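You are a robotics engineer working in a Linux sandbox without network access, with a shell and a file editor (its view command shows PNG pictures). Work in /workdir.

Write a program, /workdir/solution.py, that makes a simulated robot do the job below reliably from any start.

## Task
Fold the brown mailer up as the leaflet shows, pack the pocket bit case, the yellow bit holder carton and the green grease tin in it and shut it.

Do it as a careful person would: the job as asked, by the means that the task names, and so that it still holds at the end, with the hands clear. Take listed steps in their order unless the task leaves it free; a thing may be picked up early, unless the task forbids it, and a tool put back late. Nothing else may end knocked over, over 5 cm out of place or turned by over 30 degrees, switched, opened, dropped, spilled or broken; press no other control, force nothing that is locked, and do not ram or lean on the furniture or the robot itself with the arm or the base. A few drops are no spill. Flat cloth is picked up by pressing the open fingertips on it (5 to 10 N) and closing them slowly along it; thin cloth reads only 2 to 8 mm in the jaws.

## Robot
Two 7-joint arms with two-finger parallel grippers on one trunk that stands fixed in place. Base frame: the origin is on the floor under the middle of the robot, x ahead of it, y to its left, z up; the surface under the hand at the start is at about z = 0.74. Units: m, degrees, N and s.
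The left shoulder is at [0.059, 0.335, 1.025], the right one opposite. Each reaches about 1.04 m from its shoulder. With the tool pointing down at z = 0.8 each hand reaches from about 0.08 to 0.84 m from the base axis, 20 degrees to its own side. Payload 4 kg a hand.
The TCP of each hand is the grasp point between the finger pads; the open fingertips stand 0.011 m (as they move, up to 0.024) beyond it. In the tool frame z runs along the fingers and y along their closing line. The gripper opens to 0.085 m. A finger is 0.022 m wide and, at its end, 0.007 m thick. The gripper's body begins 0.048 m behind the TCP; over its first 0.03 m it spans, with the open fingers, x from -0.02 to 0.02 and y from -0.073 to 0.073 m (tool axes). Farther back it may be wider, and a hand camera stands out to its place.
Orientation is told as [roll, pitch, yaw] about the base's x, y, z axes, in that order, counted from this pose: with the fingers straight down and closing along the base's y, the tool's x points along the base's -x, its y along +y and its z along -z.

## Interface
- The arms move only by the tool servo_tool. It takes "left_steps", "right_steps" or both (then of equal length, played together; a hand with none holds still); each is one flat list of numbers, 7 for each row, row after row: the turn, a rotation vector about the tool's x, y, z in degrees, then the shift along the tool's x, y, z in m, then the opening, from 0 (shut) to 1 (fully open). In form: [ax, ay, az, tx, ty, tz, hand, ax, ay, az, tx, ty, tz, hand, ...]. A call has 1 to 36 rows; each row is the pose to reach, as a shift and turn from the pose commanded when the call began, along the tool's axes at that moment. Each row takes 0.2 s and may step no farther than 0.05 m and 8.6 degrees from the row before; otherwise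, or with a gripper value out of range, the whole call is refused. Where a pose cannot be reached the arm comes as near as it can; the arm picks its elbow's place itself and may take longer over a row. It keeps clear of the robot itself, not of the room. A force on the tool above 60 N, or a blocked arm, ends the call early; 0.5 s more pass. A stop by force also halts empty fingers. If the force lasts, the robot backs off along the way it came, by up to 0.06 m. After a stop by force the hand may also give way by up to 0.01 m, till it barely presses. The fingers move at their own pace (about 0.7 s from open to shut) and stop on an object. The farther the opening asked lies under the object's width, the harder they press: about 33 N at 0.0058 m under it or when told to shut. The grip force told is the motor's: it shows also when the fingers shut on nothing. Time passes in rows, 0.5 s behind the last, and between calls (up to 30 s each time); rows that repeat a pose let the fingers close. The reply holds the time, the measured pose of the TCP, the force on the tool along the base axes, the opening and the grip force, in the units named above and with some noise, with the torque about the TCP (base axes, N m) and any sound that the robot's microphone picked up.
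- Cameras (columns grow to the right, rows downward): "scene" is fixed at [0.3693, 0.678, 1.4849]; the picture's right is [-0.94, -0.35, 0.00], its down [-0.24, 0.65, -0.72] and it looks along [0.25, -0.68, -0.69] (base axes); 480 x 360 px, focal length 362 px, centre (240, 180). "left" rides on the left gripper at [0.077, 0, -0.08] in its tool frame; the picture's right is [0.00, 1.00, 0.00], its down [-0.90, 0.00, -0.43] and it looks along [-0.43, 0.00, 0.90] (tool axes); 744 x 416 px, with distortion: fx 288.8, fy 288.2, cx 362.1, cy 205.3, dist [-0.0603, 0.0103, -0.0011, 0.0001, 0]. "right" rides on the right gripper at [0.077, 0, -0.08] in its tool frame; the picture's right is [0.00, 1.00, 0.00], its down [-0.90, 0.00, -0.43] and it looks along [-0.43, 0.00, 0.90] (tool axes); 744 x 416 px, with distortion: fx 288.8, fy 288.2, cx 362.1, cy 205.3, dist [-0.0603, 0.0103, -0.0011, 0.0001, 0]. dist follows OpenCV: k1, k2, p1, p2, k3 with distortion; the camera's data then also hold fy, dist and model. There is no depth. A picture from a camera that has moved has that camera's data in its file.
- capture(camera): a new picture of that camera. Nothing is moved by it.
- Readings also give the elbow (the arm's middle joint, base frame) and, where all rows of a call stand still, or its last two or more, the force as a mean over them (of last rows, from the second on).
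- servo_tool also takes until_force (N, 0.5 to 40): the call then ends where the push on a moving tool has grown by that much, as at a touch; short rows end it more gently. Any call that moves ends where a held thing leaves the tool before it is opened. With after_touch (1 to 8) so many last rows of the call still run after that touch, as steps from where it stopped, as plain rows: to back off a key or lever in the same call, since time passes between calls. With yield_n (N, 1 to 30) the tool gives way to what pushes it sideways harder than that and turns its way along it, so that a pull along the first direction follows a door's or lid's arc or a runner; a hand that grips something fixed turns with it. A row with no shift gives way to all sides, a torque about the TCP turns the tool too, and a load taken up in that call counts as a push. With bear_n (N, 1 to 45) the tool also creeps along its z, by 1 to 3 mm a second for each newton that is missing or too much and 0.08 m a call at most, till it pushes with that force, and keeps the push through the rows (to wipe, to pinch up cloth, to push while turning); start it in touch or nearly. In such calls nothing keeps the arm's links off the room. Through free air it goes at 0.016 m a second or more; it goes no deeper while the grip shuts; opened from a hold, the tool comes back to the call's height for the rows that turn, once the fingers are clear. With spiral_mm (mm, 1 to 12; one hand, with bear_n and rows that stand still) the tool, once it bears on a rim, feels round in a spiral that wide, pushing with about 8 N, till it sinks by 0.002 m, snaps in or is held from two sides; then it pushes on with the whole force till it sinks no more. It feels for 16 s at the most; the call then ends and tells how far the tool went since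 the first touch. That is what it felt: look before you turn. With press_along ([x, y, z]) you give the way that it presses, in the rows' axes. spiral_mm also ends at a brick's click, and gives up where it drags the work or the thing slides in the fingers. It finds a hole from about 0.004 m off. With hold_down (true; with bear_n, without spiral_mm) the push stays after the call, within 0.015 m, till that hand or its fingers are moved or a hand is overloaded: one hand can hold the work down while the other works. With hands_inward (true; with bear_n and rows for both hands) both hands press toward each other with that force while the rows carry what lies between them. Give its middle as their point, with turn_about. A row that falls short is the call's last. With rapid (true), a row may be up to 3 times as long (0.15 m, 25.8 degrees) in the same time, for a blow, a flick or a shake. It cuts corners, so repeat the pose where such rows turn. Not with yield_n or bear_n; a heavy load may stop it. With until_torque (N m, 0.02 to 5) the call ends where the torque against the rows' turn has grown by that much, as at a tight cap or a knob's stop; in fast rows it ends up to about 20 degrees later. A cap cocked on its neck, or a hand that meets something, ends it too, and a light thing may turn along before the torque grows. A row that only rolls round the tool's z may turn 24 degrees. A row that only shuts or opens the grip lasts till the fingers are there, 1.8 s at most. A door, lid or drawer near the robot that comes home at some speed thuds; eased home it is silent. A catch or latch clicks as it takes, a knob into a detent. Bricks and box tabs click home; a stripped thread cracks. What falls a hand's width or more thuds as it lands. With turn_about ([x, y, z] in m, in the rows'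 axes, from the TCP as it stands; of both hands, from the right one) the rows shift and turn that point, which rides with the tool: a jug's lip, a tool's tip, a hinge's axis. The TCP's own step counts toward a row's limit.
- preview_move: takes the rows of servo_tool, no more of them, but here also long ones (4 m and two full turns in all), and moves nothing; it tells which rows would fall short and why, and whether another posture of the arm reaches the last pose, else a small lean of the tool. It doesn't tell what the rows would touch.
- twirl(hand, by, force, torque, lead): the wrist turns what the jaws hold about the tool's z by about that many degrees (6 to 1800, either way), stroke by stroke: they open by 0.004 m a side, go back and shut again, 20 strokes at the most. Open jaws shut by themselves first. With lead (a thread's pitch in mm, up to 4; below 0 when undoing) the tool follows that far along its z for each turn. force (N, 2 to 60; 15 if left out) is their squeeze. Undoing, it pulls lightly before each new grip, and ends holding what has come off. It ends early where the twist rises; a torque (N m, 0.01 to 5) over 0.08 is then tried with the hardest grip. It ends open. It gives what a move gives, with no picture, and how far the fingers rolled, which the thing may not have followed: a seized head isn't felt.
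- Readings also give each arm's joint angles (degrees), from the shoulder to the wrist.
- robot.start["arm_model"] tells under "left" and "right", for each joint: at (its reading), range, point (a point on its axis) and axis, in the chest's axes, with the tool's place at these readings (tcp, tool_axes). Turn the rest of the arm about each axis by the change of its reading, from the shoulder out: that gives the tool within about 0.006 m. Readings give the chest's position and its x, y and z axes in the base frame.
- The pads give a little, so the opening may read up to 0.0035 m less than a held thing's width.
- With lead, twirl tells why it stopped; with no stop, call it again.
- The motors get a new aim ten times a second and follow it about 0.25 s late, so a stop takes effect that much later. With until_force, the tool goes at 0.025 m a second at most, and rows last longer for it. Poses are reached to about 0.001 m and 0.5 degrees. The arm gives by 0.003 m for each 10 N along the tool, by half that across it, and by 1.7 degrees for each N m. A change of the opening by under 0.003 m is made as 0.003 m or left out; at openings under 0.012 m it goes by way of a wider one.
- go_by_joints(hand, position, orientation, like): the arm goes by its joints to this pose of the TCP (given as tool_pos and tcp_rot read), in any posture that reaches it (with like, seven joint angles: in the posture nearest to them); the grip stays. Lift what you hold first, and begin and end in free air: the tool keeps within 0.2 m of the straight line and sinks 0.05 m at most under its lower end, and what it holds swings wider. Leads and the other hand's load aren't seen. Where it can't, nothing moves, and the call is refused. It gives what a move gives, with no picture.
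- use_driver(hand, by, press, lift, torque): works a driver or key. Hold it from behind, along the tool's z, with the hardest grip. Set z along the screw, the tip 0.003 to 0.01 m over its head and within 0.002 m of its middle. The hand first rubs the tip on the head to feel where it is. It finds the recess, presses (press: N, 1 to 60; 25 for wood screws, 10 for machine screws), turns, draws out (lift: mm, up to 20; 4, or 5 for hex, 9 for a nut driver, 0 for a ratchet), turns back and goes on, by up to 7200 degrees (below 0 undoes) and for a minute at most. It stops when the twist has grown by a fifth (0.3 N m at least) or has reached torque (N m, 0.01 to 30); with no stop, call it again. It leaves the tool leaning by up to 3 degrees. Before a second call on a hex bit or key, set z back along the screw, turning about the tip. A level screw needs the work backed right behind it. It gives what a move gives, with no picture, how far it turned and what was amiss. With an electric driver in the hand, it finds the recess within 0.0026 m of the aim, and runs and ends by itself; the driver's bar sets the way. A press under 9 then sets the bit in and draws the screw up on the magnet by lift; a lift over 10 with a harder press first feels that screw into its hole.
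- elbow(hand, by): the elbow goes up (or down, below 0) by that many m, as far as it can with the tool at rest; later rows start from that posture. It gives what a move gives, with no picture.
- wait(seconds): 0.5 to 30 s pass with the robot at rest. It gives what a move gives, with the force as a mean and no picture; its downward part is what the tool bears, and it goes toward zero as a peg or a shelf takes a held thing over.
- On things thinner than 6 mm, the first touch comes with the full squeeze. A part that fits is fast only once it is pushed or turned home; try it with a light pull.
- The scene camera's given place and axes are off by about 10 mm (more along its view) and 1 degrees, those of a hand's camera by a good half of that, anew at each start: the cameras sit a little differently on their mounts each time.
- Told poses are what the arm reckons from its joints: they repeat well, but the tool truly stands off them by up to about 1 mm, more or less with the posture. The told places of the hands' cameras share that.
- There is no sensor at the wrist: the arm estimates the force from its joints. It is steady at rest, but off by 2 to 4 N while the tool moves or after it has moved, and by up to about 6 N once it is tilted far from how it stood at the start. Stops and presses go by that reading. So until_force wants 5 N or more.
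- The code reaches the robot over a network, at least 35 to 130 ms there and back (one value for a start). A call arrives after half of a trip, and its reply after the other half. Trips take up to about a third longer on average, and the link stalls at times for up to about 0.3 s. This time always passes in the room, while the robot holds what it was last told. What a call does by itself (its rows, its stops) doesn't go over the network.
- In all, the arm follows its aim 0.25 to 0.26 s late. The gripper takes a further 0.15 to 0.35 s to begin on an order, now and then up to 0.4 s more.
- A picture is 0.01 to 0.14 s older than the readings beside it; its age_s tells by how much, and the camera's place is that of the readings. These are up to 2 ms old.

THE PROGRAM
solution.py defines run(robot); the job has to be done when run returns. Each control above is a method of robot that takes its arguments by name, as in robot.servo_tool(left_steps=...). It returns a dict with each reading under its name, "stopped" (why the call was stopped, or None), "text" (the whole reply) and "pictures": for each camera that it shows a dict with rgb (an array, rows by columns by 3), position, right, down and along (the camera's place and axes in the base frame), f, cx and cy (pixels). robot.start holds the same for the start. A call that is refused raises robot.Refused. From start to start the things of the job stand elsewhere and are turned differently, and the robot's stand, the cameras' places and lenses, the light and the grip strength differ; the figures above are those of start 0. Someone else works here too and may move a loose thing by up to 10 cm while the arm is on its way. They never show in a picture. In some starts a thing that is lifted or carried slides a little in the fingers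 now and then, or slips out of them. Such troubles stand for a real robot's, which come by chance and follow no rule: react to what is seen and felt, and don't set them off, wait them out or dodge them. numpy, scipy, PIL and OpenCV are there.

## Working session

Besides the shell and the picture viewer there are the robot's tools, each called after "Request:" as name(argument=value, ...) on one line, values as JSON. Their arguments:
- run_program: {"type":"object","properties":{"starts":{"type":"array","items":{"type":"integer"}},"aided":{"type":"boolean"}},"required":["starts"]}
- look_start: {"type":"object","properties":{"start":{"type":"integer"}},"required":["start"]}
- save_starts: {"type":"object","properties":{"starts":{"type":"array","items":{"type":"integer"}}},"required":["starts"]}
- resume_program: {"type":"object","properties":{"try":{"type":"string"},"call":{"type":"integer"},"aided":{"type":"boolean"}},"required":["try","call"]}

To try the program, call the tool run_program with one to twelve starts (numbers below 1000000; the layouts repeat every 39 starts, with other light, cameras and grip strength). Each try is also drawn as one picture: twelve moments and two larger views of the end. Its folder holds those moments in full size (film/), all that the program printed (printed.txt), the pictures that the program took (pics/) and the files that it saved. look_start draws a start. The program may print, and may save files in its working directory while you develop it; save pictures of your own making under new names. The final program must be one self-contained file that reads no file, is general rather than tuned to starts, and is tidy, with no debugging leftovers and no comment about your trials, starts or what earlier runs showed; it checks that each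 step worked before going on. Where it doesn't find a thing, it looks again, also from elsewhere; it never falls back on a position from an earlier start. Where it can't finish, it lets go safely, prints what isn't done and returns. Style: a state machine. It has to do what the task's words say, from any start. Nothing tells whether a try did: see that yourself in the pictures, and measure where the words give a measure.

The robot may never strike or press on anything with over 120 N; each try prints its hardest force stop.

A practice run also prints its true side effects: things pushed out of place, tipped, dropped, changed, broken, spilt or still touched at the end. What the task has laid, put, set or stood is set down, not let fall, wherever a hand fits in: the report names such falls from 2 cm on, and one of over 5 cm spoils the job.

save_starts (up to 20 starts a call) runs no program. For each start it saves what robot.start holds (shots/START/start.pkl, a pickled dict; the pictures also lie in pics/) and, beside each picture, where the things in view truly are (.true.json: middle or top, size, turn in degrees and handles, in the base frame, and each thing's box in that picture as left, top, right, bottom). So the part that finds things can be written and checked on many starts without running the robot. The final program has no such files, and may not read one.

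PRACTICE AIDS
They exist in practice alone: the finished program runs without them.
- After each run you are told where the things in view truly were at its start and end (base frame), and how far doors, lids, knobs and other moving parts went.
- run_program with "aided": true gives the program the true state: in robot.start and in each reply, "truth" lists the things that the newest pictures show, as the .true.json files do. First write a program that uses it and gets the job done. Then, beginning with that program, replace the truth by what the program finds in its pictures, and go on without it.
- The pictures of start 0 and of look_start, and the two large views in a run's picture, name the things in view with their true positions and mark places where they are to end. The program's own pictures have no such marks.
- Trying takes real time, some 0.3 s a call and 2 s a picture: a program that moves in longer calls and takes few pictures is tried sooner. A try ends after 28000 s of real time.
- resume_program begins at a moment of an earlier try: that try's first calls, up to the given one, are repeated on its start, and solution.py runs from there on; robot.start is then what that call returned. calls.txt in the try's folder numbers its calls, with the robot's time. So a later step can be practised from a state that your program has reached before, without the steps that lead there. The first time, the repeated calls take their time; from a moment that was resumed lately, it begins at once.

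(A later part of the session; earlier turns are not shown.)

Request:
run_program(starts=[274,279,281,286,288,290,293,296,299,304,308,310])

```text
start 274: the program ran to its end; ended at 693 s after 387 calls; force stops 0; side effects: none; picture: runs/073_start274/film.png
truly, at the start (base frame, m): brown mailer middle [0.518, -0.03, 0.741], turned -65.0 degrees; pocket bit case middle [0.543, 0.299, 0.748], turned 88.0 degrees; brown mailer inside top [0.522, -0.029, 0.743], turned -65.0 degrees; yellow bit holder carton middle [0.51, -0.333, 0.748], turned -147.0 degrees; green grease tin middle [0.74, -0.332, 0.748], turned 51.0 degrees; brown mailer left wall top middle [0.452, 0.115, 0.741], turned to -0.0 degrees (shut 90.0, open 0.0); brown mailer left outer wall middle [0.465, 0.086, 0.741], turned to -0.0 degrees (shut 90.0, open 0.0); brown mailer left inner wall middle [0.439, 0.144, 0.741], turned to -0.0 degrees (shut 90.0, open 0.0); brown mailer right front ear middle [0.495, -0.17, 0.741], turned to -0.0 degrees (shut 90.0, open 0.0); brown mailer left front ear middle [0.398, 0.044, 0.741], turned to -0.0 degrees (shut 90.0, open 0.0); brown mailer left back ear middle [0.541, 0.109, 0.741], turned to 0.0 degrees (shut 90.0, open 0.0); brown mailer right inner wall middle [0.598, -0.204, 0.741], turned to -0.0 degrees (shut 90.0, open 0.0); brown mailer right wall top middle [0.585, -0.176, 0.741], turned to -0.0 degrees (shut 90.0, open 0.0); brown mailer right outer wall middle [0.571, -0.146, 0.741], turned to -0.0 degrees (shut 90.0, open 0.0); brown mailer front wall middle [0.445, -0.063, 0.741], turned to 0.0 degrees (shut 90.0, open 0.0); brown mailer left lid wing middle [0.619, 0.134, 0.741], turned to 0.0 degrees (shut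 90.0, open 0.0)
truly, at the end (base frame, m): brown mailer middle [0.507, 0.006, 0.741], turned -91.0 degrees; pocket bit case middle [0.5, 0.028, 0.751], turned 91.0 degrees; brown mailer inside top [0.511, 0.006, 0.743], turned -91.0 degrees; yellow bit holder carton middle [0.5, 0.002, 0.768], turned -90.0 degrees; green grease tin middle [0.502, -0.046, 0.751], turned 44.0 degrees; brown mailer right wall top middle [0.506, -0.089, 0.799], turned to 93.5 degrees (shut 90.0, open 0.0); brown mailer left wall top middle [0.508, 0.101, 0.799], turned to 93.7 degrees (shut 90.0, open 0.0); brown mailer right outer wall middle [0.506, -0.093, 0.771], turned to 89.5 degrees (shut 90.0, open 0.0); brown mailer left outer wall middle [0.508, 0.104, 0.771], turned to 89.5 degrees (shut 90.0, open 0.0); brown mailer right lid wing middle [0.507, -0.08, 0.776], turned to 93.4 degrees (shut 90.0, open 0.0); brown mailer right inner wall middle [0.506, -0.086, 0.771], turned to 85.8 degrees (shut 90.0, open 0.0); brown mailer left lid wing middle [0.509, 0.092, 0.776], turned to 93.2 degrees (shut 90.0, open 0.0); brown mailer left inner wall middle [0.508, 0.097, 0.771], turned to 85.6 degrees (shut 90.0, open 0.0); brown mailer right back ear middle [0.534, -0.09, 0.769], turned to 89.5 degrees (shut 90.0, open 0.0); brown mailer lid middle [0.507, 0.006, 0.797], turned to 91.4 degrees (shut 90.0, open 0.0); brown mailer front wall middle [0.455, 0.006, 0.77], turned to 89.2 degrees (shut 90.0, open 0.0)
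truly, parts that move: brown mailer left wall top turns from 90 (shut) to 0 (open) degrees: -0 at the start, -0.1 to 99.2 on the way, 93.7 at the end; brown mailer left outer wall turns from 90 (shut) to 0 (open) degrees: -0 at the start, -0.1 to 90.4 on the way, 89.5 at the end; brown mailer left inner wall turns from 90 (shut) to 0 (open) degrees: -0 at the start, -0 to 109.5 on the way, 85.6 at the end; brown mailer right front ear turns from 90 (shut) to 0 (open) degrees: -0 at the start, -68 to 148.4 on the way, 89.4 at the end; brown mailer left front ear turns from 90 (shut) to 0 (open) degrees: -0 at the start, -68 to 147.1 on the way, 89.4 at the end; brown mailer left back ear turns from 90 (shut) to 0 (open) degrees: 0 at the start, -1.2 to 137.2 on the way, 89.5 at the end; brown mailer right inner wall turns from 90 (shut) to 0 (open) degrees: -0 at the start, -0 to 110.1 on the way, 85.8 at the end; brown mailer right wall top turns from 90 (shut) to 0 (open) degrees: -0 at the start, -0.7 to 99.1 on the way, 93.5 at the end
The mailer is folded, packed and shut.

start 279: the program ran to its end; ended at 709 s after 379 calls; force stops 0; side effects: none; picture: runs/073_start279/film.png
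truly, at the start (base frame, m): brown mailer middle [0.54, 0.036, 0.741], turned -69.0 degrees; pocket bit case middle [0.666, 0.309, 0.748], turned 174.0 degrees; brown mailer inside top [0.544, 0.037, 0.743], turned -69.0 degrees; yellow bit holder carton middle [0.559, -0.302, 0.748], turned 168.0 degrees; green grease tin middle [0.717, -0.313, 0.748], turned 19.0 degrees; brown mailer left outer wall middle [0.494, 0.155, 0.741], turned to -0.0 degrees (shut 90.0, open 0.0); brown mailer left back ear middle [0.571, 0.174, 0.741], turned to 0.0 degrees (shut 90.0, open 0.0); brown mailer left wall top middle [0.482, 0.185, 0.741], turned to -0.0 degrees (shut 90.0, open 0.0); brown mailer left inner wall middle [0.471, 0.214, 0.741], turned to -0.0 degrees (shut 90.0, open 0.0); brown mailer right inner wall middle [0.608, -0.143, 0.741], turned to -0.0 degrees (shut 90.0, open 0.0); brown mailer left front ear middle [0.424, 0.117, 0.741], turned to -0.0 degrees (shut 90.0, open 0.0); brown mailer back wall middle [0.615, 0.065, 0.741], turned to -0.0 degrees (shut 90.0, open 0.0); brown mailer right wall top middle [0.597, -0.114, 0.741], turned to -0.0 degrees (shut 90.0, open 0.0); brown mailer left lid wing middle [0.65, 0.194, 0.741], turned to 0.0 degrees (shut 90.0, open 0.0); brown mailer front wall middle [0.465, 0.007, 0.741], turned to 0.0 degrees (shut 90.0, open 0.0); brown mailer right front ear middle [0.508, -0.102, 0.741], turned to -0.0 degrees (shut 90.0, open 0.0)
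truly, at the end (base frame, m): brown mailer middle [0.509, 0.002, 0.741], turned -92.0 degrees; pocket bit case middle [0.502, 0.024, 0.751], turned 90.0 degrees; brown mailer inside top [0.513, 0.002, 0.743], turned -92.0 degrees; yellow bit holder carton middle [0.504, 0.001, 0.768], turned 90.0 degrees; green grease tin middle [0.504, -0.049, 0.751], turned 12.0 degrees; brown mailer right wall top middle [0.506, -0.093, 0.799], turned to 92.2 degrees (shut 90.0, open 0.0); brown mailer left wall top middle [0.512, 0.098, 0.799], turned to 93.2 degrees (shut 90.0, open 0.0); brown mailer right outer wall middle [0.506, -0.096, 0.771], turned to 89.5 degrees (shut 90.0, open 0.0); brown mailer left outer wall middle [0.512, 0.101, 0.771], turned to 89.5 degrees (shut 90.0, open 0.0); brown mailer right lid wing middle [0.507, -0.083, 0.776], turned to 93.2 degrees (shut 90.0, open 0.0); brown mailer right inner wall middle [0.506, -0.089, 0.771], turned to 87.1 degrees (shut 90.0, open 0.0); brown mailer left lid wing middle [0.513, 0.088, 0.776], turned to 94.0 degrees (shut 90.0, open 0.0); brown mailer left inner wall middle [0.512, 0.094, 0.771], turned to 86.1 degrees (shut 90.0, open 0.0); brown mailer right back ear middle [0.534, -0.094, 0.769], turned to 89.5 degrees (shut 90.0, open 0.0); brown mailer lid middle [0.509, 0.002, 0.797], turned to 91.4 degrees (shut 90.0, open 0.0); brown mailer front wall middle [0.457, 0.004, 0.77], turned to 89.2 degrees (shut 90.0, open 0.0)
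truly, parts that move: brown mailer left outer wall turns from 90 (shut) to 0 (open) degrees: -0 at the start, -0.1 to 90.4 on the way, 89.5 at the end; brown mailer left back ear turns from 90 (shut) to 0 (open) degrees: 0 at the start, -1.2 to 141.3 on the way, 89.4 at the end; brown mailer left wall top turns from 90 (shut) to 0 (open) degrees: -0 at the start, -0.1 to 99.3 on the way, 93.2 at the end; brown mailer left inner wall turns from 90 (shut) to 0 (open) degrees: -0 at the start, -0 to 109.7 on the way, 86.1 at the end; brown mailer right inner wall turns from 90 (shut) to 0 (open) degrees: -0 at the start, -0 to 109.8 on the way, 87.1 at the end; brown mailer left front ear turns from 90 (shut) to 0 (open) degrees: -0 at the start, -71.2 to 148.4 on the way, 89.4 at the end; brown mailer back wall turns from 90 (shut) to 0 (open) degrees: -0 at the start, -0.8 to 92.3 on the way, 91.2 at the end; brown mailer right wall top turns from 90 (shut) to 0 (open) degrees: -0 at the start, -0.6 to 99.2 on the way, 92.2 at the end
The mailer is folded, packed and shut.

start 281: the program ran to its end; ended at 682 s after 362 calls; force stops 0; side effects: none; picture: runs/073_start281/film.png
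truly, at the start (base frame, m): brown mailer middle [0.487, 0.011, 0.741], turned -96.0 degrees; pocket bit case middle [0.698, 0.327, 0.748], turned -133.0 degrees; brown mailer inside top [0.491, 0.011, 0.743], turned -96.0 degrees; yellow bit holder carton middle [0.599, -0.297, 0.748], turned -45.0 degrees; green grease tin middle [0.699, -0.191, 0.748], turned 157.0 degrees; brown mailer left wall top middle [0.503, 0.17, 0.741], turned to -0.0 degrees (shut 90.0, open 0.0); brown mailer left outer wall middle [0.5, 0.138, 0.741], turned to -0.0 degrees (shut 90.0, open 0.0); brown mailer left inner wall middle [0.506, 0.201, 0.741], turned to -0.0 degrees (shut 90.0, open 0.0); brown mailer left back ear middle [0.577, 0.12, 0.741], turned to 0.0 degrees (shut 90.0, open 0.0); brown mailer right inner wall middle [0.468, -0.179, 0.741], turned to 0.0 degrees (shut 90.0, open 0.0); brown mailer right wall top middle [0.472, -0.148, 0.741], turned to -0.0 degrees (shut 90.0, open 0.0); brown mailer right outer wall middle [0.475, -0.116, 0.741], turned to -0.0 degrees (shut 90.0, open 0.0); brown mailer right back ear middle [0.554, -0.114, 0.741], turned to 0.0 degrees (shut 90.0, open 0.0); brown mailer left front ear middle [0.42, 0.136, 0.741], turned to -0.0 degrees (shut 90.0, open 0.0); brown mailer left lid wing middle [0.657, 0.103, 0.741], turned to 0.0 degrees (shut 90.0, open 0.0); brown mailer right front ear middle [0.397, -0.098, 0.741], turned to -0.0 degrees (shut 90.0, open 0.0)
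truly, at the end (base frame, m): brown mailer middle [0.51, 0.007, 0.741], turned -92.0 degrees; pocket bit case middle [0.505, 0.034, 0.751], turned -91.0 degrees; brown mailer inside top [0.514, 0.007, 0.743], turned -92.0 degrees; yellow bit holder carton middle [0.505, 0.006, 0.768], turned -91.0 degrees; green grease tin middle [0.503, -0.039, 0.751], turned 151.0 degrees; brown mailer right wall top middle [0.507, -0.088, 0.799], turned to 92.7 degrees (shut 90.0, open 0.0); brown mailer left wall top middle [0.514, 0.102, 0.799], turned to 93.2 degrees (shut 90.0, open 0.0); brown mailer right outer wall middle [0.507, -0.091, 0.771], turned to 89.5 degrees (shut 90.0, open 0.0); brown mailer left outer wall middle [0.514, 0.106, 0.771], turned to 89.5 degrees (shut 90.0, open 0.0); brown mailer right lid wing middle [0.508, -0.078, 0.776], turned to 93.7 degrees (shut 90.0, open 0.0); brown mailer right inner wall middle [0.507, -0.084, 0.771], turned to 86.6 degrees (shut 90.0, open 0.0); brown mailer left lid wing middle [0.514, 0.093, 0.776], turned to 92.8 degrees (shut 90.0, open 0.0); brown mailer left inner wall middle [0.514, 0.099, 0.771], turned to 86.0 degrees (shut 90.0, open 0.0); brown mailer lid middle [0.511, 0.007, 0.797], turned to 91.4 degrees (shut 90.0, open 0.0); brown mailer front wall middle [0.458, 0.009, 0.77], turned to 89.2 degrees (shut 90.0, open 0.0); brown mailer tuck flap middle [0.461, 0.009, 0.769], turned to 88.2 degrees (shut 90.0, open 0.0)
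truly, parts that move: brown mailer left wall top turns from 90 (shut) to 0 (open) degrees: -0 at the start, -0.1 to 99 on the way, 93.2 at the end; brown mailer left outer wall turns from 90 (shut) to 0 (open) degrees: -0 at the start, -0.1 to 90.4 on the way, 89.5 at the end; brown mailer left inner wall turns from 90 (shut) to 0 (open) degrees: -0 at the start, -0 to 109.5 on the way, 86 at the end; brown mailer left back ear turns from 90 (shut) to 0 (open) degrees: 0 at the start, -1.2 to 139.4 on the way, 89.4 at the end; brown mailer right inner wall turns from 90 (shut) to 0 (open) degrees: 0 at the start, 0 to 110.2 on the way, 86.6 at the end; brown mailer right wall top turns from 90 (shut) to 0 (open) degrees: -0 at the start, -0.6 to 98.9 on the way, 92.7 at the end; brown mailer right outer wall turns from 90 (shut) to 0 (open) degrees: -0 at the start, -0.1 to 90.5 on the way, 89.5 at the end; brown mailer right back ear turns from 90 (shut) to 0 (open) degrees: 0 at the start, -3.2 to 142.7 on the way, 89.5 at the end
The mailer is folded, packed and shut.

start 286: the program ran to its end; ended at 696 s after 381 calls; force stops 0; side effects: none; picture: runs/073_start286/film.png
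truly, at the start (base frame, m): brown mailer middle [0.55, 0.04, 0.741], turned -81.0 degrees; pocket bit case middle [0.592, 0.375, 0.748], turned -179.0 degrees; brown mailer inside top [0.554, 0.04, 0.743], turned -81.0 degrees; yellow bit holder carton middle [0.815, -0.342, 0.748], turned 114.0 degrees; green grease tin middle [0.601, -0.365, 0.748], turned 153.0 degrees; brown mailer left front ear middle [0.454, 0.143, 0.741], turned to -0.0 degrees (shut 90.0, open 0.0); brown mailer right inner wall middle [0.58, -0.149, 0.741], turned to -0.0 degrees (shut 90.0, open 0.0); brown mailer left outer wall middle [0.531, 0.166, 0.741], turned to -0.0 degrees (shut 90.0, open 0.0); brown mailer right wall top middle [0.575, -0.118, 0.741], turned to -0.0 degrees (shut 90.0, open 0.0); brown mailer right front ear middle [0.49, -0.089, 0.741], turned to -0.0 degrees (shut 90.0, open 0.0); brown mailer left wall top middle [0.526, 0.198, 0.741], turned to -0.0 degrees (shut 90.0, open 0.0); brown mailer left inner wall middle [0.521, 0.229, 0.741], turned to -0.0 degrees (shut 90.0, open 0.0); brown mailer front wall middle [0.471, 0.027, 0.741], turned to 0.0 degrees (shut 90.0, open 0.0); brown mailer right outer wall middle [0.57, -0.086, 0.741], turned to -0.0 degrees (shut 90.0, open 0.0); brown mailer left back ear middle [0.61, 0.168, 0.741], turned to 0.0 degrees (shut 90.0, open 0.0); orange stubby screwdriver middle [0.579, -0.505, 0.753], turned 7.0 degrees
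truly, at the end (base frame, m): brown mailer middle [0.543, 0.006, 0.741], turned -92.0 degrees; pocket bit case middle [0.538, 0.03, 0.751], turned -91.0 degrees; brown mailer inside top [0.547, 0.006, 0.743], turned -92.0 degrees; yellow bit holder carton middle [0.54, 0.005, 0.768], turned 87.0 degrees; green grease tin middle [0.535, -0.044, 0.751], turned 150.0 degrees; brown mailer right wall top middle [0.539, -0.089, 0.799], turned to 92.3 degrees (shut 90.0, open 0.0); brown mailer left wall top middle [0.547, 0.101, 0.799], turned to 93.3 degrees (shut 90.0, open 0.0); brown mailer right outer wall middle [0.539, -0.092, 0.771], turned to 89.5 degrees (shut 90.0, open 0.0); brown mailer left outer wall middle [0.547, 0.105, 0.771], turned to 89.5 degrees (shut 90.0, open 0.0); brown mailer right lid wing middle [0.54, -0.079, 0.776], turned to 93.5 degrees (shut 90.0, open 0.0); brown mailer right inner wall middle [0.539, -0.085, 0.771], turned to 87.0 degrees (shut 90.0, open 0.0); brown mailer left lid wing middle [0.547, 0.092, 0.776], turned to 93.3 degrees (shut 90.0, open 0.0); brown mailer left inner wall middle [0.547, 0.098, 0.771], turned to 86.0 degrees (shut 90.0, open 0.0); brown mailer right back ear middle [0.567, -0.09, 0.769], turned to 89.5 degrees (shut 90.0, open 0.0); brown mailer lid middle [0.543, 0.006, 0.797], turned to 91.4 degrees (shut 90.0, open 0.0); brown mailer front wall middle [0.491, 0.009, 0.77], turned to 89.2 degrees (shut 90.0, open 0.0)
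truly, parts that move: brown mailer left front ear turns from 90 (shut) to 0 (open) degrees: -0 at the start, -43.6 to 150.3 on the way, 89.4 at the end; brown mailer right inner wall turns from 90 (shut) to 0 (open) degrees: -0 at the start, -0 to 110.4 on the way, 87 at the end; brown mailer left outer wall turns from 90 (shut) to 0 (open) degrees: -0 at the start, -0.1 to 90.4 on the way, 89.5 at the end; brown mailer right wall top turns from 90 (shut) to 0 (open) degrees: -0 at the start, -0.7 to 98.5 on the way, 92.3 at the end; brown mailer right front ear turns from 90 (shut) to 0 (open) degrees: -0 at the start, -43.6 to 150.1 on the way, 89.4 at the end; brown mailer left wall top turns from 90 (shut) to 0 (open) degrees: -0 at the start, -0.1 to 99.2 on the way, 93.3 at the end; brown mailer left inner wall turns from 90 (shut) to 0 (open) degrees: -0 at the start, -0 to 110 on the way, 86 at the end; brown mailer front wall turns from 90 (shut) to 0 (open) degrees: 0 at the start, -1.8 to 150.6 on the way, 89.2 at the end
The mailer is folded, packed and shut.

start 288: the program ran to its end; ended at 750 s after 412 calls; force stops 0; side effects: none; picture: runs/073_start288/film.png
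truly, at the start (base frame, m): brown mailer middle [0.477, -0.059, 0.741], turned -109.0 degrees; pocket bit case middle [0.637, 0.154, 0.748], turned -140.0 degrees; brown mailer inside top [0.481, -0.06, 0.743], turned -109.0 degrees; yellow bit holder carton middle [0.409, -0.379, 0.748], turned 91.0 degrees; green grease tin middle [0.761, -0.406, 0.748], turned -32.0 degrees; brown mailer left front ear middle [0.442, 0.078, 0.742], turned to -0.0 degrees (shut 90.0, open 0.0); brown mailer left outer wall middle [0.52, 0.061, 0.741], turned to -0.0 degrees (shut 90.0, open 0.0); brown mailer left wall top middle [0.53, 0.092, 0.741], turned to 0.0 degrees (shut 90.0, open 0.0); brown mailer left inner wall middle [0.541, 0.121, 0.741], turned to 0.0 degrees (shut 90.0, open 0.0); brown mailer front wall middle [0.401, -0.032, 0.742], turned to -0.0 degrees (shut 90.0, open 0.0); brown mailer left back ear middle [0.591, 0.025, 0.742], turned to 0.0 degrees (shut 90.0, open 0.0); brown mailer right inner wall middle [0.413, -0.239, 0.742], turned to 0.0 degrees (shut 90.0, open 0.0); brown mailer right wall top middle [0.424, -0.21, 0.742], turned to 0.0 degrees (shut 90.0, open 0.0); brown mailer right outer wall middle [0.434, -0.179, 0.742], turned to 0.0 degrees (shut 90.0, open 0.0); brown mailer right back ear middle [0.512, -0.196, 0.741], turned to 0.0 degrees (shut 90.0, open 0.0); brown mailer back wall middle [0.553, -0.086, 0.741], turned to -0.0 degrees (shut 90.0, open 0.0)
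truly, at the end (base frame, m): brown mailer middle [0.5, 0.002, 0.741], turned -90.0 degrees; pocket bit case middle [0.493, 0.023, 0.751], turned -88.0 degrees; brown mailer inside top [0.504, 0.002, 0.743], turned -90.0 degrees; yellow bit holder carton middle [0.492, -0.002, 0.768], turned 92.0 degrees; green grease tin middle [0.494, -0.051, 0.751], turned -26.0 degrees; brown mailer left wall top middle [0.499, 0.097, 0.799], turned to 93.1 degrees (shut 90.0, open 0.0); brown mailer right wall top middle [0.5, -0.093, 0.799], turned to 92.5 degrees (shut 90.0, open 0.0); brown mailer left outer wall middle [0.499, 0.1, 0.771], turned to 89.5 degrees (shut 90.0, open 0.0); brown mailer right outer wall middle [0.5, -0.097, 0.771], turned to 89.5 degrees (shut 90.0, open 0.0); brown mailer left lid wing middle [0.5, 0.088, 0.776], turned to 93.6 degrees (shut 90.0, open 0.0); brown mailer left inner wall middle [0.499, 0.093, 0.771], turned to 86.2 degrees (shut 90.0, open 0.0); brown mailer right lid wing middle [0.501, -0.084, 0.776], turned to 93.5 degrees (shut 90.0, open 0.0); brown mailer right inner wall middle [0.5, -0.09, 0.771], turned to 86.8 degrees (shut 90.0, open 0.0); brown mailer right back ear middle [0.528, -0.093, 0.769], turned to 89.5 degrees (shut 90.0, open 0.0); brown mailer lid middle [0.5, 0.002, 0.797], turned to 91.4 degrees (shut 90.0, open 0.0); brown mailer front wall middle [0.448, 0.002, 0.77], turned to 89.2 degrees (shut 90.0, open 0.0)
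truly, parts that move: brown mailer left front ear turns from 90 (shut) to 0 (open) degrees: -0 at the start, -68.5 to 149.4 on the way, 89.4 at the end; brown mailer left outer wall turns from 90 (shut) to 0 (open) degrees: -0 at the start, -0.1 to 90.4 on the way, 89.5 at the end; brown mailer left wall top turns from 90 (shut) to 0 (open) degrees: 0 at the start, -0.1 to 99.3 on the way, 93.1 at the end; brown mailer left inner wall turns from 90 (shut) to 0 (open) degrees: 0 at the start, 0 to 110.4 on the way, 86.2 at the end; brown mailer front wall turns from 90 (shut) to 0 (open) degrees: -0 at the start, -1.9 to 157.9 on the way, 89.2 at the end; brown mailer left back ear turns from 90 (shut) to 0 (open) degrees: 0 at the start, -1.3 to 140.8 on the way, 89.4 at the end; brown mailer right inner wall turns from 90 (shut) to 0 (open) degrees: 0 at the start, 0 to 109.6 on the way, 86.8 at the end; brown mailer right wall top turns from 90 (shut) to 0 (open) degrees: 0 at the start, -0.6 to 99.1 on the way, 92.5 at the end
pack: stopped in row 5 (right hand): the held thing left the tool; the commanded pose is now the measured one
The mailer is folded, packed and shut.

start 290: the program ran to its end; ended at 795 s after 439 calls; force stops 0; side effects: none; picture: runs/073_start290/film.png
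truly, at the start (base frame, m): brown mailer middle [0.561, -0.005, 0.741], turned -85.0 degrees; pocket bit case middle [0.553, 0.295, 0.748], turned -106.0 degrees; brown mailer inside top [0.565, -0.005, 0.743], turned -85.0 degrees; yellow bit holder carton middle [0.646, -0.331, 0.748], turned -7.0 degrees; green grease tin middle [0.764, -0.207, 0.748], turned 141.0 degrees; brown mailer left wall top middle [0.548, 0.154, 0.741], turned to -0.0 degrees (shut 90.0, open 0.0); brown mailer left outer wall middle [0.55, 0.122, 0.741], turned to -0.0 degrees (shut 90.0, open 0.0); brown mailer left inner wall middle [0.545, 0.185, 0.741], turned to -0.0 degrees (shut 90.0, open 0.0); brown mailer left front ear middle [0.472, 0.105, 0.741], turned to -0.0 degrees (shut 90.0, open 0.0); brown mailer right inner wall middle [0.577, -0.196, 0.741], turned to -0.0 degrees (shut 90.0, open 0.0); brown mailer left back ear middle [0.63, 0.118, 0.741], turned to 0.0 degrees (shut 90.0, open 0.0); brown mailer right front ear middle [0.492, -0.129, 0.741], turned to -0.0 degrees (shut 90.0, open 0.0); brown mailer right wall top middle [0.575, -0.165, 0.741], turned to -0.0 degrees (shut 90.0, open 0.0); brown mailer right outer wall middle [0.572, -0.132, 0.741], turned to -0.0 degrees (shut 90.0, open 0.0); brown mailer front wall middle [0.481, -0.012, 0.741], turned to 0.0 degrees (shut 90.0, open 0.0); brown mailer back wall middle [0.642, 0.001, 0.741], turned to -0.0 degrees (shut 90.0, open 0.0)
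truly, at the end (base frame, m): brown mailer middle [0.55, 0.002, 0.741], turned -93.0 degrees; pocket bit case middle [0.545, 0.029, 0.751], turned -91.0 degrees; brown mailer inside top [0.554, 0.002, 0.743], turned -93.0 degrees; yellow bit holder carton middle [0.543, 0.003, 0.768], turned -91.0 degrees; green grease tin middle [0.542, -0.045, 0.751], turned 143.0 degrees; brown mailer right wall top middle [0.545, -0.093, 0.799], turned to 93.7 degrees (shut 90.0, open 0.0); brown mailer left wall top middle [0.555, 0.097, 0.799], turned to 93.7 degrees (shut 90.0, open 0.0); brown mailer right outer wall middle [0.545, -0.097, 0.771], turned to 89.5 degrees (shut 90.0, open 0.0); brown mailer left outer wall middle [0.555, 0.1, 0.771], turned to 89.5 degrees (shut 90.0, open 0.0); brown mailer right lid wing middle [0.547, -0.084, 0.776], turned to 93.0 degrees (shut 90.0, open 0.0); brown mailer right inner wall middle [0.546, -0.09, 0.771], turned to 85.6 degrees (shut 90.0, open 0.0); brown mailer left lid wing middle [0.555, 0.087, 0.776], turned to 94.1 degrees (shut 90.0, open 0.0); brown mailer left inner wall middle [0.554, 0.093, 0.771], turned to 85.5 degrees (shut 90.0, open 0.0); brown mailer right back ear middle [0.574, -0.095, 0.769], turned to 89.5 degrees (shut 90.0, open 0.0); brown mailer lid middle [0.55, 0.002, 0.797], turned to 91.3 degrees (shut 90.0, open 0.0); brown mailer front wall middle [0.498, 0.004, 0.77], turned to 89.1 degrees (shut 90.0, open 0.0)
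truly, parts that move: brown mailer left wall top turns from 90 (shut) to 0 (open) degrees: -0 at the start, -0.1 to 99.3 on the way, 93.7 at the end; brown mailer left outer wall turns from 90 (shut) to 0 (open) degrees: -0 at the start, -0.1 to 90.4 on the way, 89.5 at the end; brown mailer left inner wall turns from 90 (shut) to 0 (open) degrees: -0 at the start, -0 to 109.6 on the way, 85.5 at the end; brown mailer left front ear turns from 90 (shut) to 0 (open) degrees: -0 at the start, -47.1 to 145.6 on the way, 89.4 at the end; brown mailer right inner wall turns from 90 (shut) to 0 (open) degrees: -0 at the start, -0 to 110 on the way, 85.6 at the end; brown mailer left back ear turns from 90 (shut) to 0 (open) degrees: 0 at the start, -1.3 to 140.4 on the way, 89.5 at the end; brown mailer right front ear turns from 90 (shut) to 0 (open) degrees: -0 at the start, -47.1 to 147.7 on the way, 89.4 at the end; brown mailer right wall top turns from 90 (shut) to 0 (open) degrees: -0 at the start, -0.6 to 98 on the way, 93.7 at the end
pack: stopped in row 3 (right hand): the held thing left the tool; the commanded pose is now the measured one
pack: stopped in row 4 (right hand): the held thing left the tool; the commanded pose is now the measured one
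The mailer is folded, packed and shut.

start 293: the program ran to its end; ended at 690 s after 380 calls; force stops 0; side effects: none; picture: runs/073_start293/film.png
truly, at the start (base frame, m): brown mailer middle [0.522, 0.084, 0.741], turned -121.0 degrees; pocket bit case middle [0.548, 0.38, 0.748], turned 115.0 degrees; brown mailer inside top [0.525, 0.082, 0.743], turned -121.0 degrees; yellow bit holder carton middle [0.504, -0.263, 0.748], turned 60.0 degrees; green grease tin middle [0.737, -0.205, 0.748], turned -96.0 degrees; brown mailer left front ear middle [0.514, 0.225, 0.741], turned to -0.0 degrees (shut 90.0, open 0.0); brown mailer right inner wall middle [0.424, -0.08, 0.741], turned to -0.0 degrees (shut 90.0, open 0.0); brown mailer right wall top middle [0.44, -0.053, 0.741], turned to -0.0 degrees (shut 90.0, open 0.0); brown mailer left outer wall middle [0.587, 0.193, 0.741], turned to -0.0 degrees (shut 90.0, open 0.0); brown mailer left wall top middle [0.604, 0.221, 0.741], turned to -0.0 degrees (shut 90.0, open 0.0); brown mailer right outer wall middle [0.456, -0.026, 0.741], turned to -0.0 degrees (shut 90.0, open 0.0); brown mailer front wall middle [0.453, 0.125, 0.741], turned to 0.0 degrees (shut 90.0, open 0.0); brown mailer right back ear middle [0.529, -0.058, 0.741], turned to 0.0 degrees (shut 90.0, open 0.0); brown mailer left inner wall middle [0.62, 0.248, 0.741], turned to -0.0 degrees (shut 90.0, open 0.0); brown mailer right lid wing middle [0.603, -0.091, 0.741], turned to 0.0 degrees (shut 90.0, open 0.0); brown mailer right front ear middle [0.394, 0.024, 0.741], turned to -0.0 degrees (shut 90.0, open 0.0)
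truly, at the end (base frame, m): brown mailer middle [0.51, 0.009, 0.741], turned -92.0 degrees; pocket bit case middle [0.504, 0.03, 0.751], turned 89.0 degrees; brown mailer inside top [0.514, 0.009, 0.743], turned -92.0 degrees; yellow bit holder carton middle [0.504, 0.003, 0.768], turned 88.0 degrees; green grease tin middle [0.502, -0.043, 0.751], turned -101.0 degrees; brown mailer right wall top middle [0.507, -0.086, 0.799], turned to 92.4 degrees (shut 90.0, open 0.0); brown mailer left wall top middle [0.514, 0.104, 0.799], turned to 93.4 degrees (shut 90.0, open 0.0); brown mailer right outer wall middle [0.507, -0.089, 0.771], turned to 89.5 degrees (shut 90.0, open 0.0); brown mailer left outer wall middle [0.514, 0.108, 0.771], turned to 89.5 degrees (shut 90.0, open 0.0); brown mailer right lid wing middle [0.508, -0.077, 0.776], turned to 93.2 degrees (shut 90.0, open 0.0); brown mailer right inner wall middle [0.507, -0.082, 0.771], turned to 86.8 degrees (shut 90.0, open 0.0); brown mailer left lid wing middle [0.515, 0.095, 0.776], turned to 93.6 degrees (shut 90.0, open 0.0); brown mailer left inner wall middle [0.514, 0.1, 0.771], turned to 85.8 degrees (shut 90.0, open 0.0); brown mailer right back ear middle [0.535, -0.087, 0.769], turned to 89.5 degrees (shut 90.0, open 0.0); brown mailer lid middle [0.511, 0.009, 0.797], turned to 91.5 degrees (shut 90.0, open 0.0); brown mailer front wall middle [0.459, 0.011, 0.77], turned to 89.3 degrees (shut 90.0, open 0.0)
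truly, parts that move: brown mailer left front ear turns from 90 (shut) to 0 (open) degrees: -0 at the start, -70.9 to 144.5 on the way, 89.4 at the end; brown mailer right inner wall turns from 90 (shut) to 0 (open) degrees: -0 at the start, -0 to 110 on the way, 86.8 at the end; brown mailer right wall top turns from 90 (shut) to 0 (open) degrees: -0 at the start, -0.6 to 98.9 on the way, 92.4 at the end; brown mailer left outer wall turns from 90 (shut) to 0 (open) degrees: -0 at the start, -0.1 to 90.4 on the way, 89.5 at the end; brown mailer left wall top turns from 90 (shut) to 0 (open) degrees: -0 at the start, -0.1 to 99.3 on the way, 93.4 at the end; brown mailer right outer wall turns from 90 (shut) to 0 (open) degrees: -0 at the start, -0.1 to 90.4 on the way, 89.5 at the end; brown mailer front wall turns from 90 (shut) to 0 (open) degrees: 0 at the start, -1.5 to 158.7 on the way, 89.3 at the end; brown mailer right back ear turns from 90 (shut) to 0 (open) degrees: 0 at the start, -3 to 140.4 on the way, 89.5 at the end
The mailer is folded, packed and shut.

start 296: the program ran to its end; ended at 679 s after 364 calls; force stops 0; side effects: none; picture: runs/073_start296/film.png
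truly, at the start (base frame, m): brown mailer middle [0.567, -0.032, 0.741], turned -121.0 degrees; pocket bit case middle [0.618, 0.332, 0.748], turned -62.0 degrees; brown mailer inside top [0.571, -0.034, 0.743], turned -121.0 degrees; yellow bit holder carton middle [0.63, -0.344, 0.748], turned 155.0 degrees; green grease tin middle [0.755, -0.303, 0.748], turned 172.0 degrees; brown mailer left front ear middle [0.559, 0.109, 0.741], turned to -0.0 degrees (shut 90.0, open 0.0); brown mailer left wall top middle [0.649, 0.105, 0.741], turned to -0.0 degrees (shut 90.0, open 0.0); brown mailer left outer wall middle [0.632, 0.077, 0.741], turned to -0.0 degrees (shut 90.0, open 0.0); brown mailer left inner wall middle [0.665, 0.132, 0.741], turned to -0.0 degrees (shut 90.0, open 0.0); brown mailer front wall middle [0.498, 0.009, 0.741], turned to 0.0 degrees (shut 90.0, open 0.0); brown mailer right inner wall middle [0.47, -0.197, 0.741], turned to -0.0 degrees (shut 90.0, open 0.0); brown mailer right wall top middle [0.486, -0.17, 0.741], turned to -0.0 degrees (shut 90.0, open 0.0); brown mailer right outer wall middle [0.502, -0.142, 0.741], turned to -0.0 degrees (shut 90.0, open 0.0); brown mailer right back ear middle [0.576, -0.174, 0.741], turned to 0.0 degrees (shut 90.0, open 0.0); brown mailer right front ear middle [0.439, -0.093, 0.741], turned to -0.0 degrees (shut 90.0, open 0.0); brown mailer left back ear middle [0.695, 0.028, 0.741], turned to 0.0 degrees (shut 90.0, open 0.0)
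truly, at the end (base frame, m): brown mailer middle [0.508, 0.007, 0.741], turned -94.0 degrees; pocket bit case middle [0.504, 0.033, 0.751], turned -93.0 degrees; brown mailer inside top [0.512, 0.007, 0.743], turned -94.0 degrees; yellow bit holder carton middle [0.503, 0.005, 0.768], turned 87.0 degrees; green grease tin middle [0.5, -0.041, 0.751], turned 165.0 degrees; brown mailer right wall top middle [0.502, -0.088, 0.799], turned to 93.1 degrees (shut 90.0, open 0.0); brown mailer left wall top middle [0.514, 0.102, 0.799], turned to 93.3 degrees (shut 90.0, open 0.0); brown mailer right outer wall middle [0.502, -0.091, 0.771], turned to 89.5 degrees (shut 90.0, open 0.0); brown mailer left outer wall middle [0.514, 0.105, 0.771], turned to 89.5 degrees (shut 90.0, open 0.0); brown mailer left lid wing middle [0.515, 0.093, 0.776], turned to 93.1 degrees (shut 90.0, open 0.0); brown mailer right lid wing middle [0.503, -0.079, 0.776], turned to 93.2 degrees (shut 90.0, open 0.0); brown mailer left inner wall middle [0.514, 0.098, 0.771], turned to 86.0 degrees (shut 90.0, open 0.0); brown mailer right inner wall middle [0.502, -0.084, 0.771], turned to 86.2 degrees (shut 90.0, open 0.0); brown mailer right back ear middle [0.53, -0.09, 0.769], turned to 89.5 degrees (shut 90.0, open 0.0); brown mailer lid middle [0.508, 0.007, 0.797], turned to 91.3 degrees (shut 90.0, open 0.0); brown mailer front wall middle [0.456, 0.01, 0.77], turned to 89.2 degrees (shut 90.0, open 0.0)
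truly, parts that move: brown mailer left front ear turns from 90 (shut) to 0 (open) degrees: -0 at the start, -70.3 to 149.5 on the way, 89.4 at the end; brown mailer left wall top turns from 90 (shut) to 0 (open) degrees: -0 at the start, -0.2 to 99.3 on the way, 93.3 at the end; brown mailer left outer wall turns from 90 (shut) to 0 (open) degrees: -0 at the start, -0.1 to 90.4 on the way, 89.5 at the end; brown mailer left inner wall turns from 90 (shut) to 0 (open) degrees: -0 at the start, -0 to 109.7 on the way, 86 at the end; brown mailer front wall turns from 90 (shut) to 0 (open) degrees: 0 at the start, -1.7 to 158.5 on the way, 89.2 at the end; brown mailer right inner wall turns from 90 (shut) to 0 (open) degrees: -0 at the start, -0 to 109.3 on the way, 86.2 at the end; brown mailer right wall top turns from 90 (shut) to 0 (open) degrees: -0 at the start, -0.6 to 98.5 on the way, 93.1 at the end; brown mailer right outer wall turns from 90 (shut) to 0 (open) degrees: -0 at the start, -0.1 to 90.4 on the way, 89.5 at the end
The mailer is folded, packed and shut.

start 299: the program ran to its end; ended at 732 s after 400 calls; force stops 0; side effects: none; picture: runs/073_start299/film.png
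truly, at the start (base frame, m): brown mailer middle [0.5, 0.03, 0.741], turned -88.0 degrees; pocket bit case middle [0.667, 0.373, 0.748], turned -52.0 degrees; brown mailer inside top [0.504, 0.03, 0.743], turned -88.0 degrees; yellow bit holder carton middle [0.664, -0.362, 0.748], turned 24.0 degrees; green grease tin middle [0.552, -0.239, 0.748], turned 79.0 degrees; brown mailer right inner wall middle [0.505, -0.161, 0.741], turned to 0.0 degrees (shut 90.0, open 0.0); brown mailer right wall top middle [0.504, -0.13, 0.741], turned to -0.0 degrees (shut 90.0, open 0.0); brown mailer right outer wall middle [0.503, -0.097, 0.741], turned to -0.0 degrees (shut 90.0, open 0.0); brown mailer left wall top middle [0.496, 0.19, 0.741], turned to -0.0 degrees (shut 90.0, open 0.0); brown mailer left inner wall middle [0.495, 0.221, 0.741], turned to -0.0 degrees (shut 90.0, open 0.0); brown mailer left outer wall middle [0.497, 0.158, 0.741], turned to -0.0 degrees (shut 90.0, open 0.0); brown mailer right back ear middle [0.582, -0.085, 0.741], turned to 0.0 degrees (shut 90.0, open 0.0); brown mailer left back ear middle [0.576, 0.15, 0.741], turned to 0.0 degrees (shut 90.0, open 0.0); brown mailer right front ear middle [0.424, -0.089, 0.741], turned to -0.0 degrees (shut 90.0, open 0.0); brown mailer left front ear middle [0.418, 0.145, 0.741], turned to -0.0 degrees (shut 90.0, open 0.0); orange stubby screwdriver middle [0.529, -0.505, 0.753], turned 7.0 degrees
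truly, at the end (base frame, m): brown mailer middle [0.501, 0.009, 0.741], turned -91.0 degrees; pocket bit case middle [0.495, 0.034, 0.751], turned -89.0 degrees; brown mailer inside top [0.505, 0.009, 0.743], turned -91.0 degrees; yellow bit holder carton middle [0.494, 0.011, 0.768], turned 90.0 degrees; green grease tin middle [0.496, -0.04, 0.751], turned 78.0 degrees; brown mailer left wall top middle [0.503, 0.105, 0.799], turned to 93.8 degrees (shut 90.0, open 0.0); brown mailer right wall top middle [0.5, -0.086, 0.799], turned to 93.7 degrees (shut 90.0, open 0.0); brown mailer left outer wall middle [0.503, 0.108, 0.771], turned to 89.5 degrees (shut 90.0, open 0.0); brown mailer right outer wall middle [0.5, -0.089, 0.771], turned to 89.5 degrees (shut 90.0, open 0.0); brown mailer left lid wing middle [0.504, 0.095, 0.776], turned to 94.1 degrees (shut 90.0, open 0.0); brown mailer left inner wall middle [0.503, 0.101, 0.771], turned to 85.5 degrees (shut 90.0, open 0.0); brown mailer right lid wing middle [0.501, -0.076, 0.776], turned to 93.7 degrees (shut 90.0, open 0.0); brown mailer right inner wall middle [0.5, -0.082, 0.771], turned to 85.5 degrees (shut 90.0, open 0.0); brown mailer right back ear middle [0.528, -0.086, 0.769], turned to 89.5 degrees (shut 90.0, open 0.0); brown mailer lid middle [0.502, 0.009, 0.797], turned to 91.4 degrees (shut 90.0, open 0.0); brown mailer front wall middle [0.45, 0.01, 0.77], turned to 89.2 degrees (shut 90.0, open 0.0)
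truly, parts that move: brown mailer right inner wall turns from 90 (shut) to 0 (open) degrees: 0 at the start, 0 to 110 on the way, 85.5 at the end; brown mailer right wall top turns from 90 (shut) to 0 (open) degrees: -0 at the start, -0.6 to 97.5 on the way, 93.7 at the end; brown mailer right outer wall turns from 90 (shut) to 0 (open) degrees: -0 at the start, -0.1 to 90.4 on the way, 89.5 at the end; brown mailer left wall top turns from 90 (shut) to 0 (open) degrees: -0 at the start, -0 to 99.4 on the way, 93.8 at the end; brown mailer left inner wall turns from 90 (shut) to 0 (open) degrees: -0 at the start, -0 to 109.7 on the way, 85.5 at the end; brown mailer left outer wall turns from 90 (shut) to 0 (open) degrees: -0 at the start, -0.1 to 90.4 on the way, 89.5 at the end; brown mailer right back ear turns from 90 (shut) to 0 (open) degrees: 0 at the start, -3 to 139.5 on the way, 89.5 at the end; brown mailer left back ear turns from 90 (shut) to 0 (open) degrees: 0 at the start, -1.2 to 136.2 on the way, 89.4 at the end
pack: stopped in row 3 (left hand): the held thing left the tool; the commanded pose is now the measured one
The mailer is folded, packed and shut.

start 304: the program ran to its end; ended at 706 s after 389 calls; force stops 0; side effects: none; picture: runs/073_start304/film.png
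truly, at the start (base frame, m): brown mailer middle [0.616, 0.098, 0.741], turned -73.0 degrees; pocket bit case middle [0.568, 0.466, 0.748], turned -94.0 degrees; brown mailer inside top [0.619, 0.1, 0.743], turned -73.0 degrees; yellow bit holder carton middle [0.74, -0.226, 0.748], turned -27.0 degrees; green grease tin middle [0.804, -0.071, 0.748], turned 131.0 degrees; brown mailer right front ear middle [0.575, -0.037, 0.741], turned to -0.0 degrees (shut 90.0, open 0.0); brown mailer left inner wall middle [0.559, 0.281, 0.741], turned to -0.0 degrees (shut 90.0, open 0.0); brown mailer left wall top middle [0.568, 0.251, 0.741], turned to -0.0 degrees (shut 90.0, open 0.0); brown mailer left front ear middle [0.505, 0.187, 0.741], turned to -0.0 degrees (shut 90.0, open 0.0); brown mailer left outer wall middle [0.578, 0.22, 0.741], turned to -0.0 degrees (shut 90.0, open 0.0); brown mailer front wall middle [0.539, 0.075, 0.741], turned to 0.0 degrees (shut 90.0, open 0.0); brown mailer right wall top middle [0.663, -0.054, 0.741], turned to -0.0 degrees (shut 90.0, open 0.0); brown mailer right inner wall middle [0.672, -0.084, 0.741], turned to -0.0 degrees (shut 90.0, open 0.0); brown mailer right outer wall middle [0.653, -0.023, 0.741], turned to -0.0 degrees (shut 90.0, open 0.0); brown mailer left back ear middle [0.656, 0.234, 0.741], turned to 0.0 degrees (shut 90.0, open 0.0); orange stubby screwdriver middle [0.579, -0.405, 0.753], turned 7.0 degrees
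truly, at the end (base frame, m): brown mailer middle [0.542, 0.007, 0.741], turned -92.0 degrees; pocket bit case middle [0.536, 0.03, 0.751], turned -91.0 degrees; brown mailer inside top [0.546, 0.007, 0.743], turned -92.0 degrees; yellow bit holder carton middle [0.537, 0.002, 0.768], turned -91.0 degrees; green grease tin middle [0.534, -0.044, 0.751], turned 132.0 degrees; brown mailer right wall top middle [0.539, -0.088, 0.799], turned to 93.7 degrees (shut 90.0, open 0.0); brown mailer left wall top middle [0.546, 0.103, 0.799], turned to 93.5 degrees (shut 90.0, open 0.0); brown mailer right outer wall middle [0.538, -0.091, 0.771], turned to 89.5 degrees (shut 90.0, open 0.0); brown mailer right lid wing middle [0.54, -0.078, 0.776], turned to 93.4 degrees (shut 90.0, open 0.0); brown mailer right inner wall middle [0.539, -0.084, 0.771], turned to 85.6 degrees (shut 90.0, open 0.0); brown mailer left outer wall middle [0.546, 0.106, 0.771], turned to 89.5 degrees (shut 90.0, open 0.0); brown mailer left lid wing middle [0.546, 0.093, 0.776], turned to 93.2 degrees (shut 90.0, open 0.0); brown mailer left inner wall middle [0.545, 0.099, 0.771], turned to 85.8 degrees (shut 90.0, open 0.0); orange stubby screwdriver middle [0.579, -0.405, 0.753], turned 7.0 degrees; brown mailer lid middle [0.542, 0.007, 0.797], turned to 91.5 degrees (shut 90.0, open 0.0); brown mailer front wall middle [0.49, 0.009, 0.77], turned to 89.3 degrees (shut 90.0, open 0.0)
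truly, parts that move: brown mailer right front ear turns from 90 (shut) to 0 (open) degrees: -0 at the start, -46.9 to 148.3 on the way, 89.4 at the end; brown mailer left inner wall turns from 90 (shut) to 0 (open) degrees: -0 at the start, -0 to 109.3 on the way, 85.8 at the end; brown mailer left wall top turns from 90 (shut) to 0 (open) degrees: -0 at the start, -0.1 to 99.4 on the way, 93.5 at the end; brown mailer left front ear turns from 90 (shut) to 0 (open) degrees: -0 at the start, -46.9 to 149.7 on the way, 89.4 at the end; brown mailer left outer wall turns from 90 (shut) to 0 (open) degrees: -0 at the start, -0.1 to 90.4 on the way, 89.5 at the end; brown mailer front wall turns from 90 (shut) to 0 (open) degrees: 0 at the start, -1.6 to 151.5 on the way, 89.3 at the end; brown mailer right wall top turns from 90 (shut) to 0 (open) degrees: -0 at the start, -0.6 to 98.6 on the way, 93.7 at the end; brown mailer right inner wall turns from 90 (shut) to 0 (open) degrees: -0 at the start, -0 to 110 on the way, 85.6 at the end
The mailer is folded, packed and shut.

start 308: the program ran to its end; ended at 716 s after 383 calls; force stops 0; side effects: none; picture: runs/073_start308/film.png
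truly, at the start (base frame, m): brown mailer middle [0.584, 0.04, 0.741], turned -53.0 degrees; pocket bit case middle [0.59, 0.293, 0.748], turned -69.0 degrees; brown mailer inside top [0.587, 0.043, 0.743], turned -53.0 degrees; yellow bit holder carton middle [0.502, -0.296, 0.748], turned -148.0 degrees; green grease tin middle [0.631, -0.256, 0.748], turned 112.0 degrees; brown mailer left inner wall middle [0.469, 0.193, 0.741], turned to -0.0 degrees (shut 90.0, open 0.0); brown mailer left wall top middle [0.487, 0.168, 0.741], turned to -0.0 degrees (shut 90.0, open 0.0); brown mailer left outer wall middle [0.507, 0.142, 0.741], turned to -0.0 degrees (shut 90.0, open 0.0); brown mailer left back ear middle [0.576, 0.182, 0.741], turned to 0.0 degrees (shut 90.0, open 0.0); brown mailer right front ear middle [0.591, -0.101, 0.741], turned to -0.0 degrees (shut 90.0, open 0.0); brown mailer left front ear middle [0.45, 0.086, 0.741], turned to -0.0 degrees (shut 90.0, open 0.0); brown mailer left lid wing middle [0.646, 0.223, 0.741], turned to 0.0 degrees (shut 90.0, open 0.0); brown mailer front wall middle [0.52, -0.008, 0.741], turned to 0.0 degrees (shut 90.0, open 0.0); brown mailer back wall middle [0.648, 0.089, 0.741], turned to -0.0 degrees (shut 90.0, open 0.0); orange stubby screwdriver middle [0.529, -0.505, 0.753], turned 7.0 degrees; brown mailer right wall top middle [0.68, -0.087, 0.741], turned to -0.0 degrees (shut 90.0, open 0.0)
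truly, at the end (base frame, m): brown mailer middle [0.501, 0.004, 0.741], turned -90.0 degrees; pocket bit case middle [0.496, 0.031, 0.751], turned -88.0 degrees; brown mailer inside top [0.505, 0.004, 0.743], turned -90.0 degrees; yellow bit holder carton middle [0.496, 0.007, 0.768], turned -89.0 degrees; green grease tin middle [0.496, -0.043, 0.751], turned 115.0 degrees; brown mailer left wall top middle [0.501, 0.099, 0.799], turned to 93.6 degrees (shut 90.0, open 0.0); brown mailer right wall top middle [0.501, -0.091, 0.799], turned to 93.1 degrees (shut 90.0, open 0.0); brown mailer left outer wall middle [0.501, 0.102, 0.771], turned to 89.5 degrees (shut 90.0, open 0.0); brown mailer right outer wall middle [0.501, -0.095, 0.771], turned to 89.5 degrees (shut 90.0, open 0.0); brown mailer left lid wing middle [0.502, 0.09, 0.776], turned to 93.4 degrees (shut 90.0, open 0.0); brown mailer left inner wall middle [0.501, 0.095, 0.771], turned to 85.6 degrees (shut 90.0, open 0.0); brown mailer right lid wing middle [0.502, -0.082, 0.776], turned to 93.2 degrees (shut 90.0, open 0.0); brown mailer right inner wall middle [0.501, -0.088, 0.771], turned to 86.2 degrees (shut 90.0, open 0.0); brown mailer right back ear middle [0.53, -0.091, 0.769], turned to 89.5 degrees (shut 90.0, open 0.0); brown mailer lid middle [0.502, 0.004, 0.797], turned to 91.3 degrees (shut 90.0, open 0.0); brown mailer front wall middle [0.449, 0.004, 0.77], turned to 89.1 degrees (shut 90.0, open 0.0)
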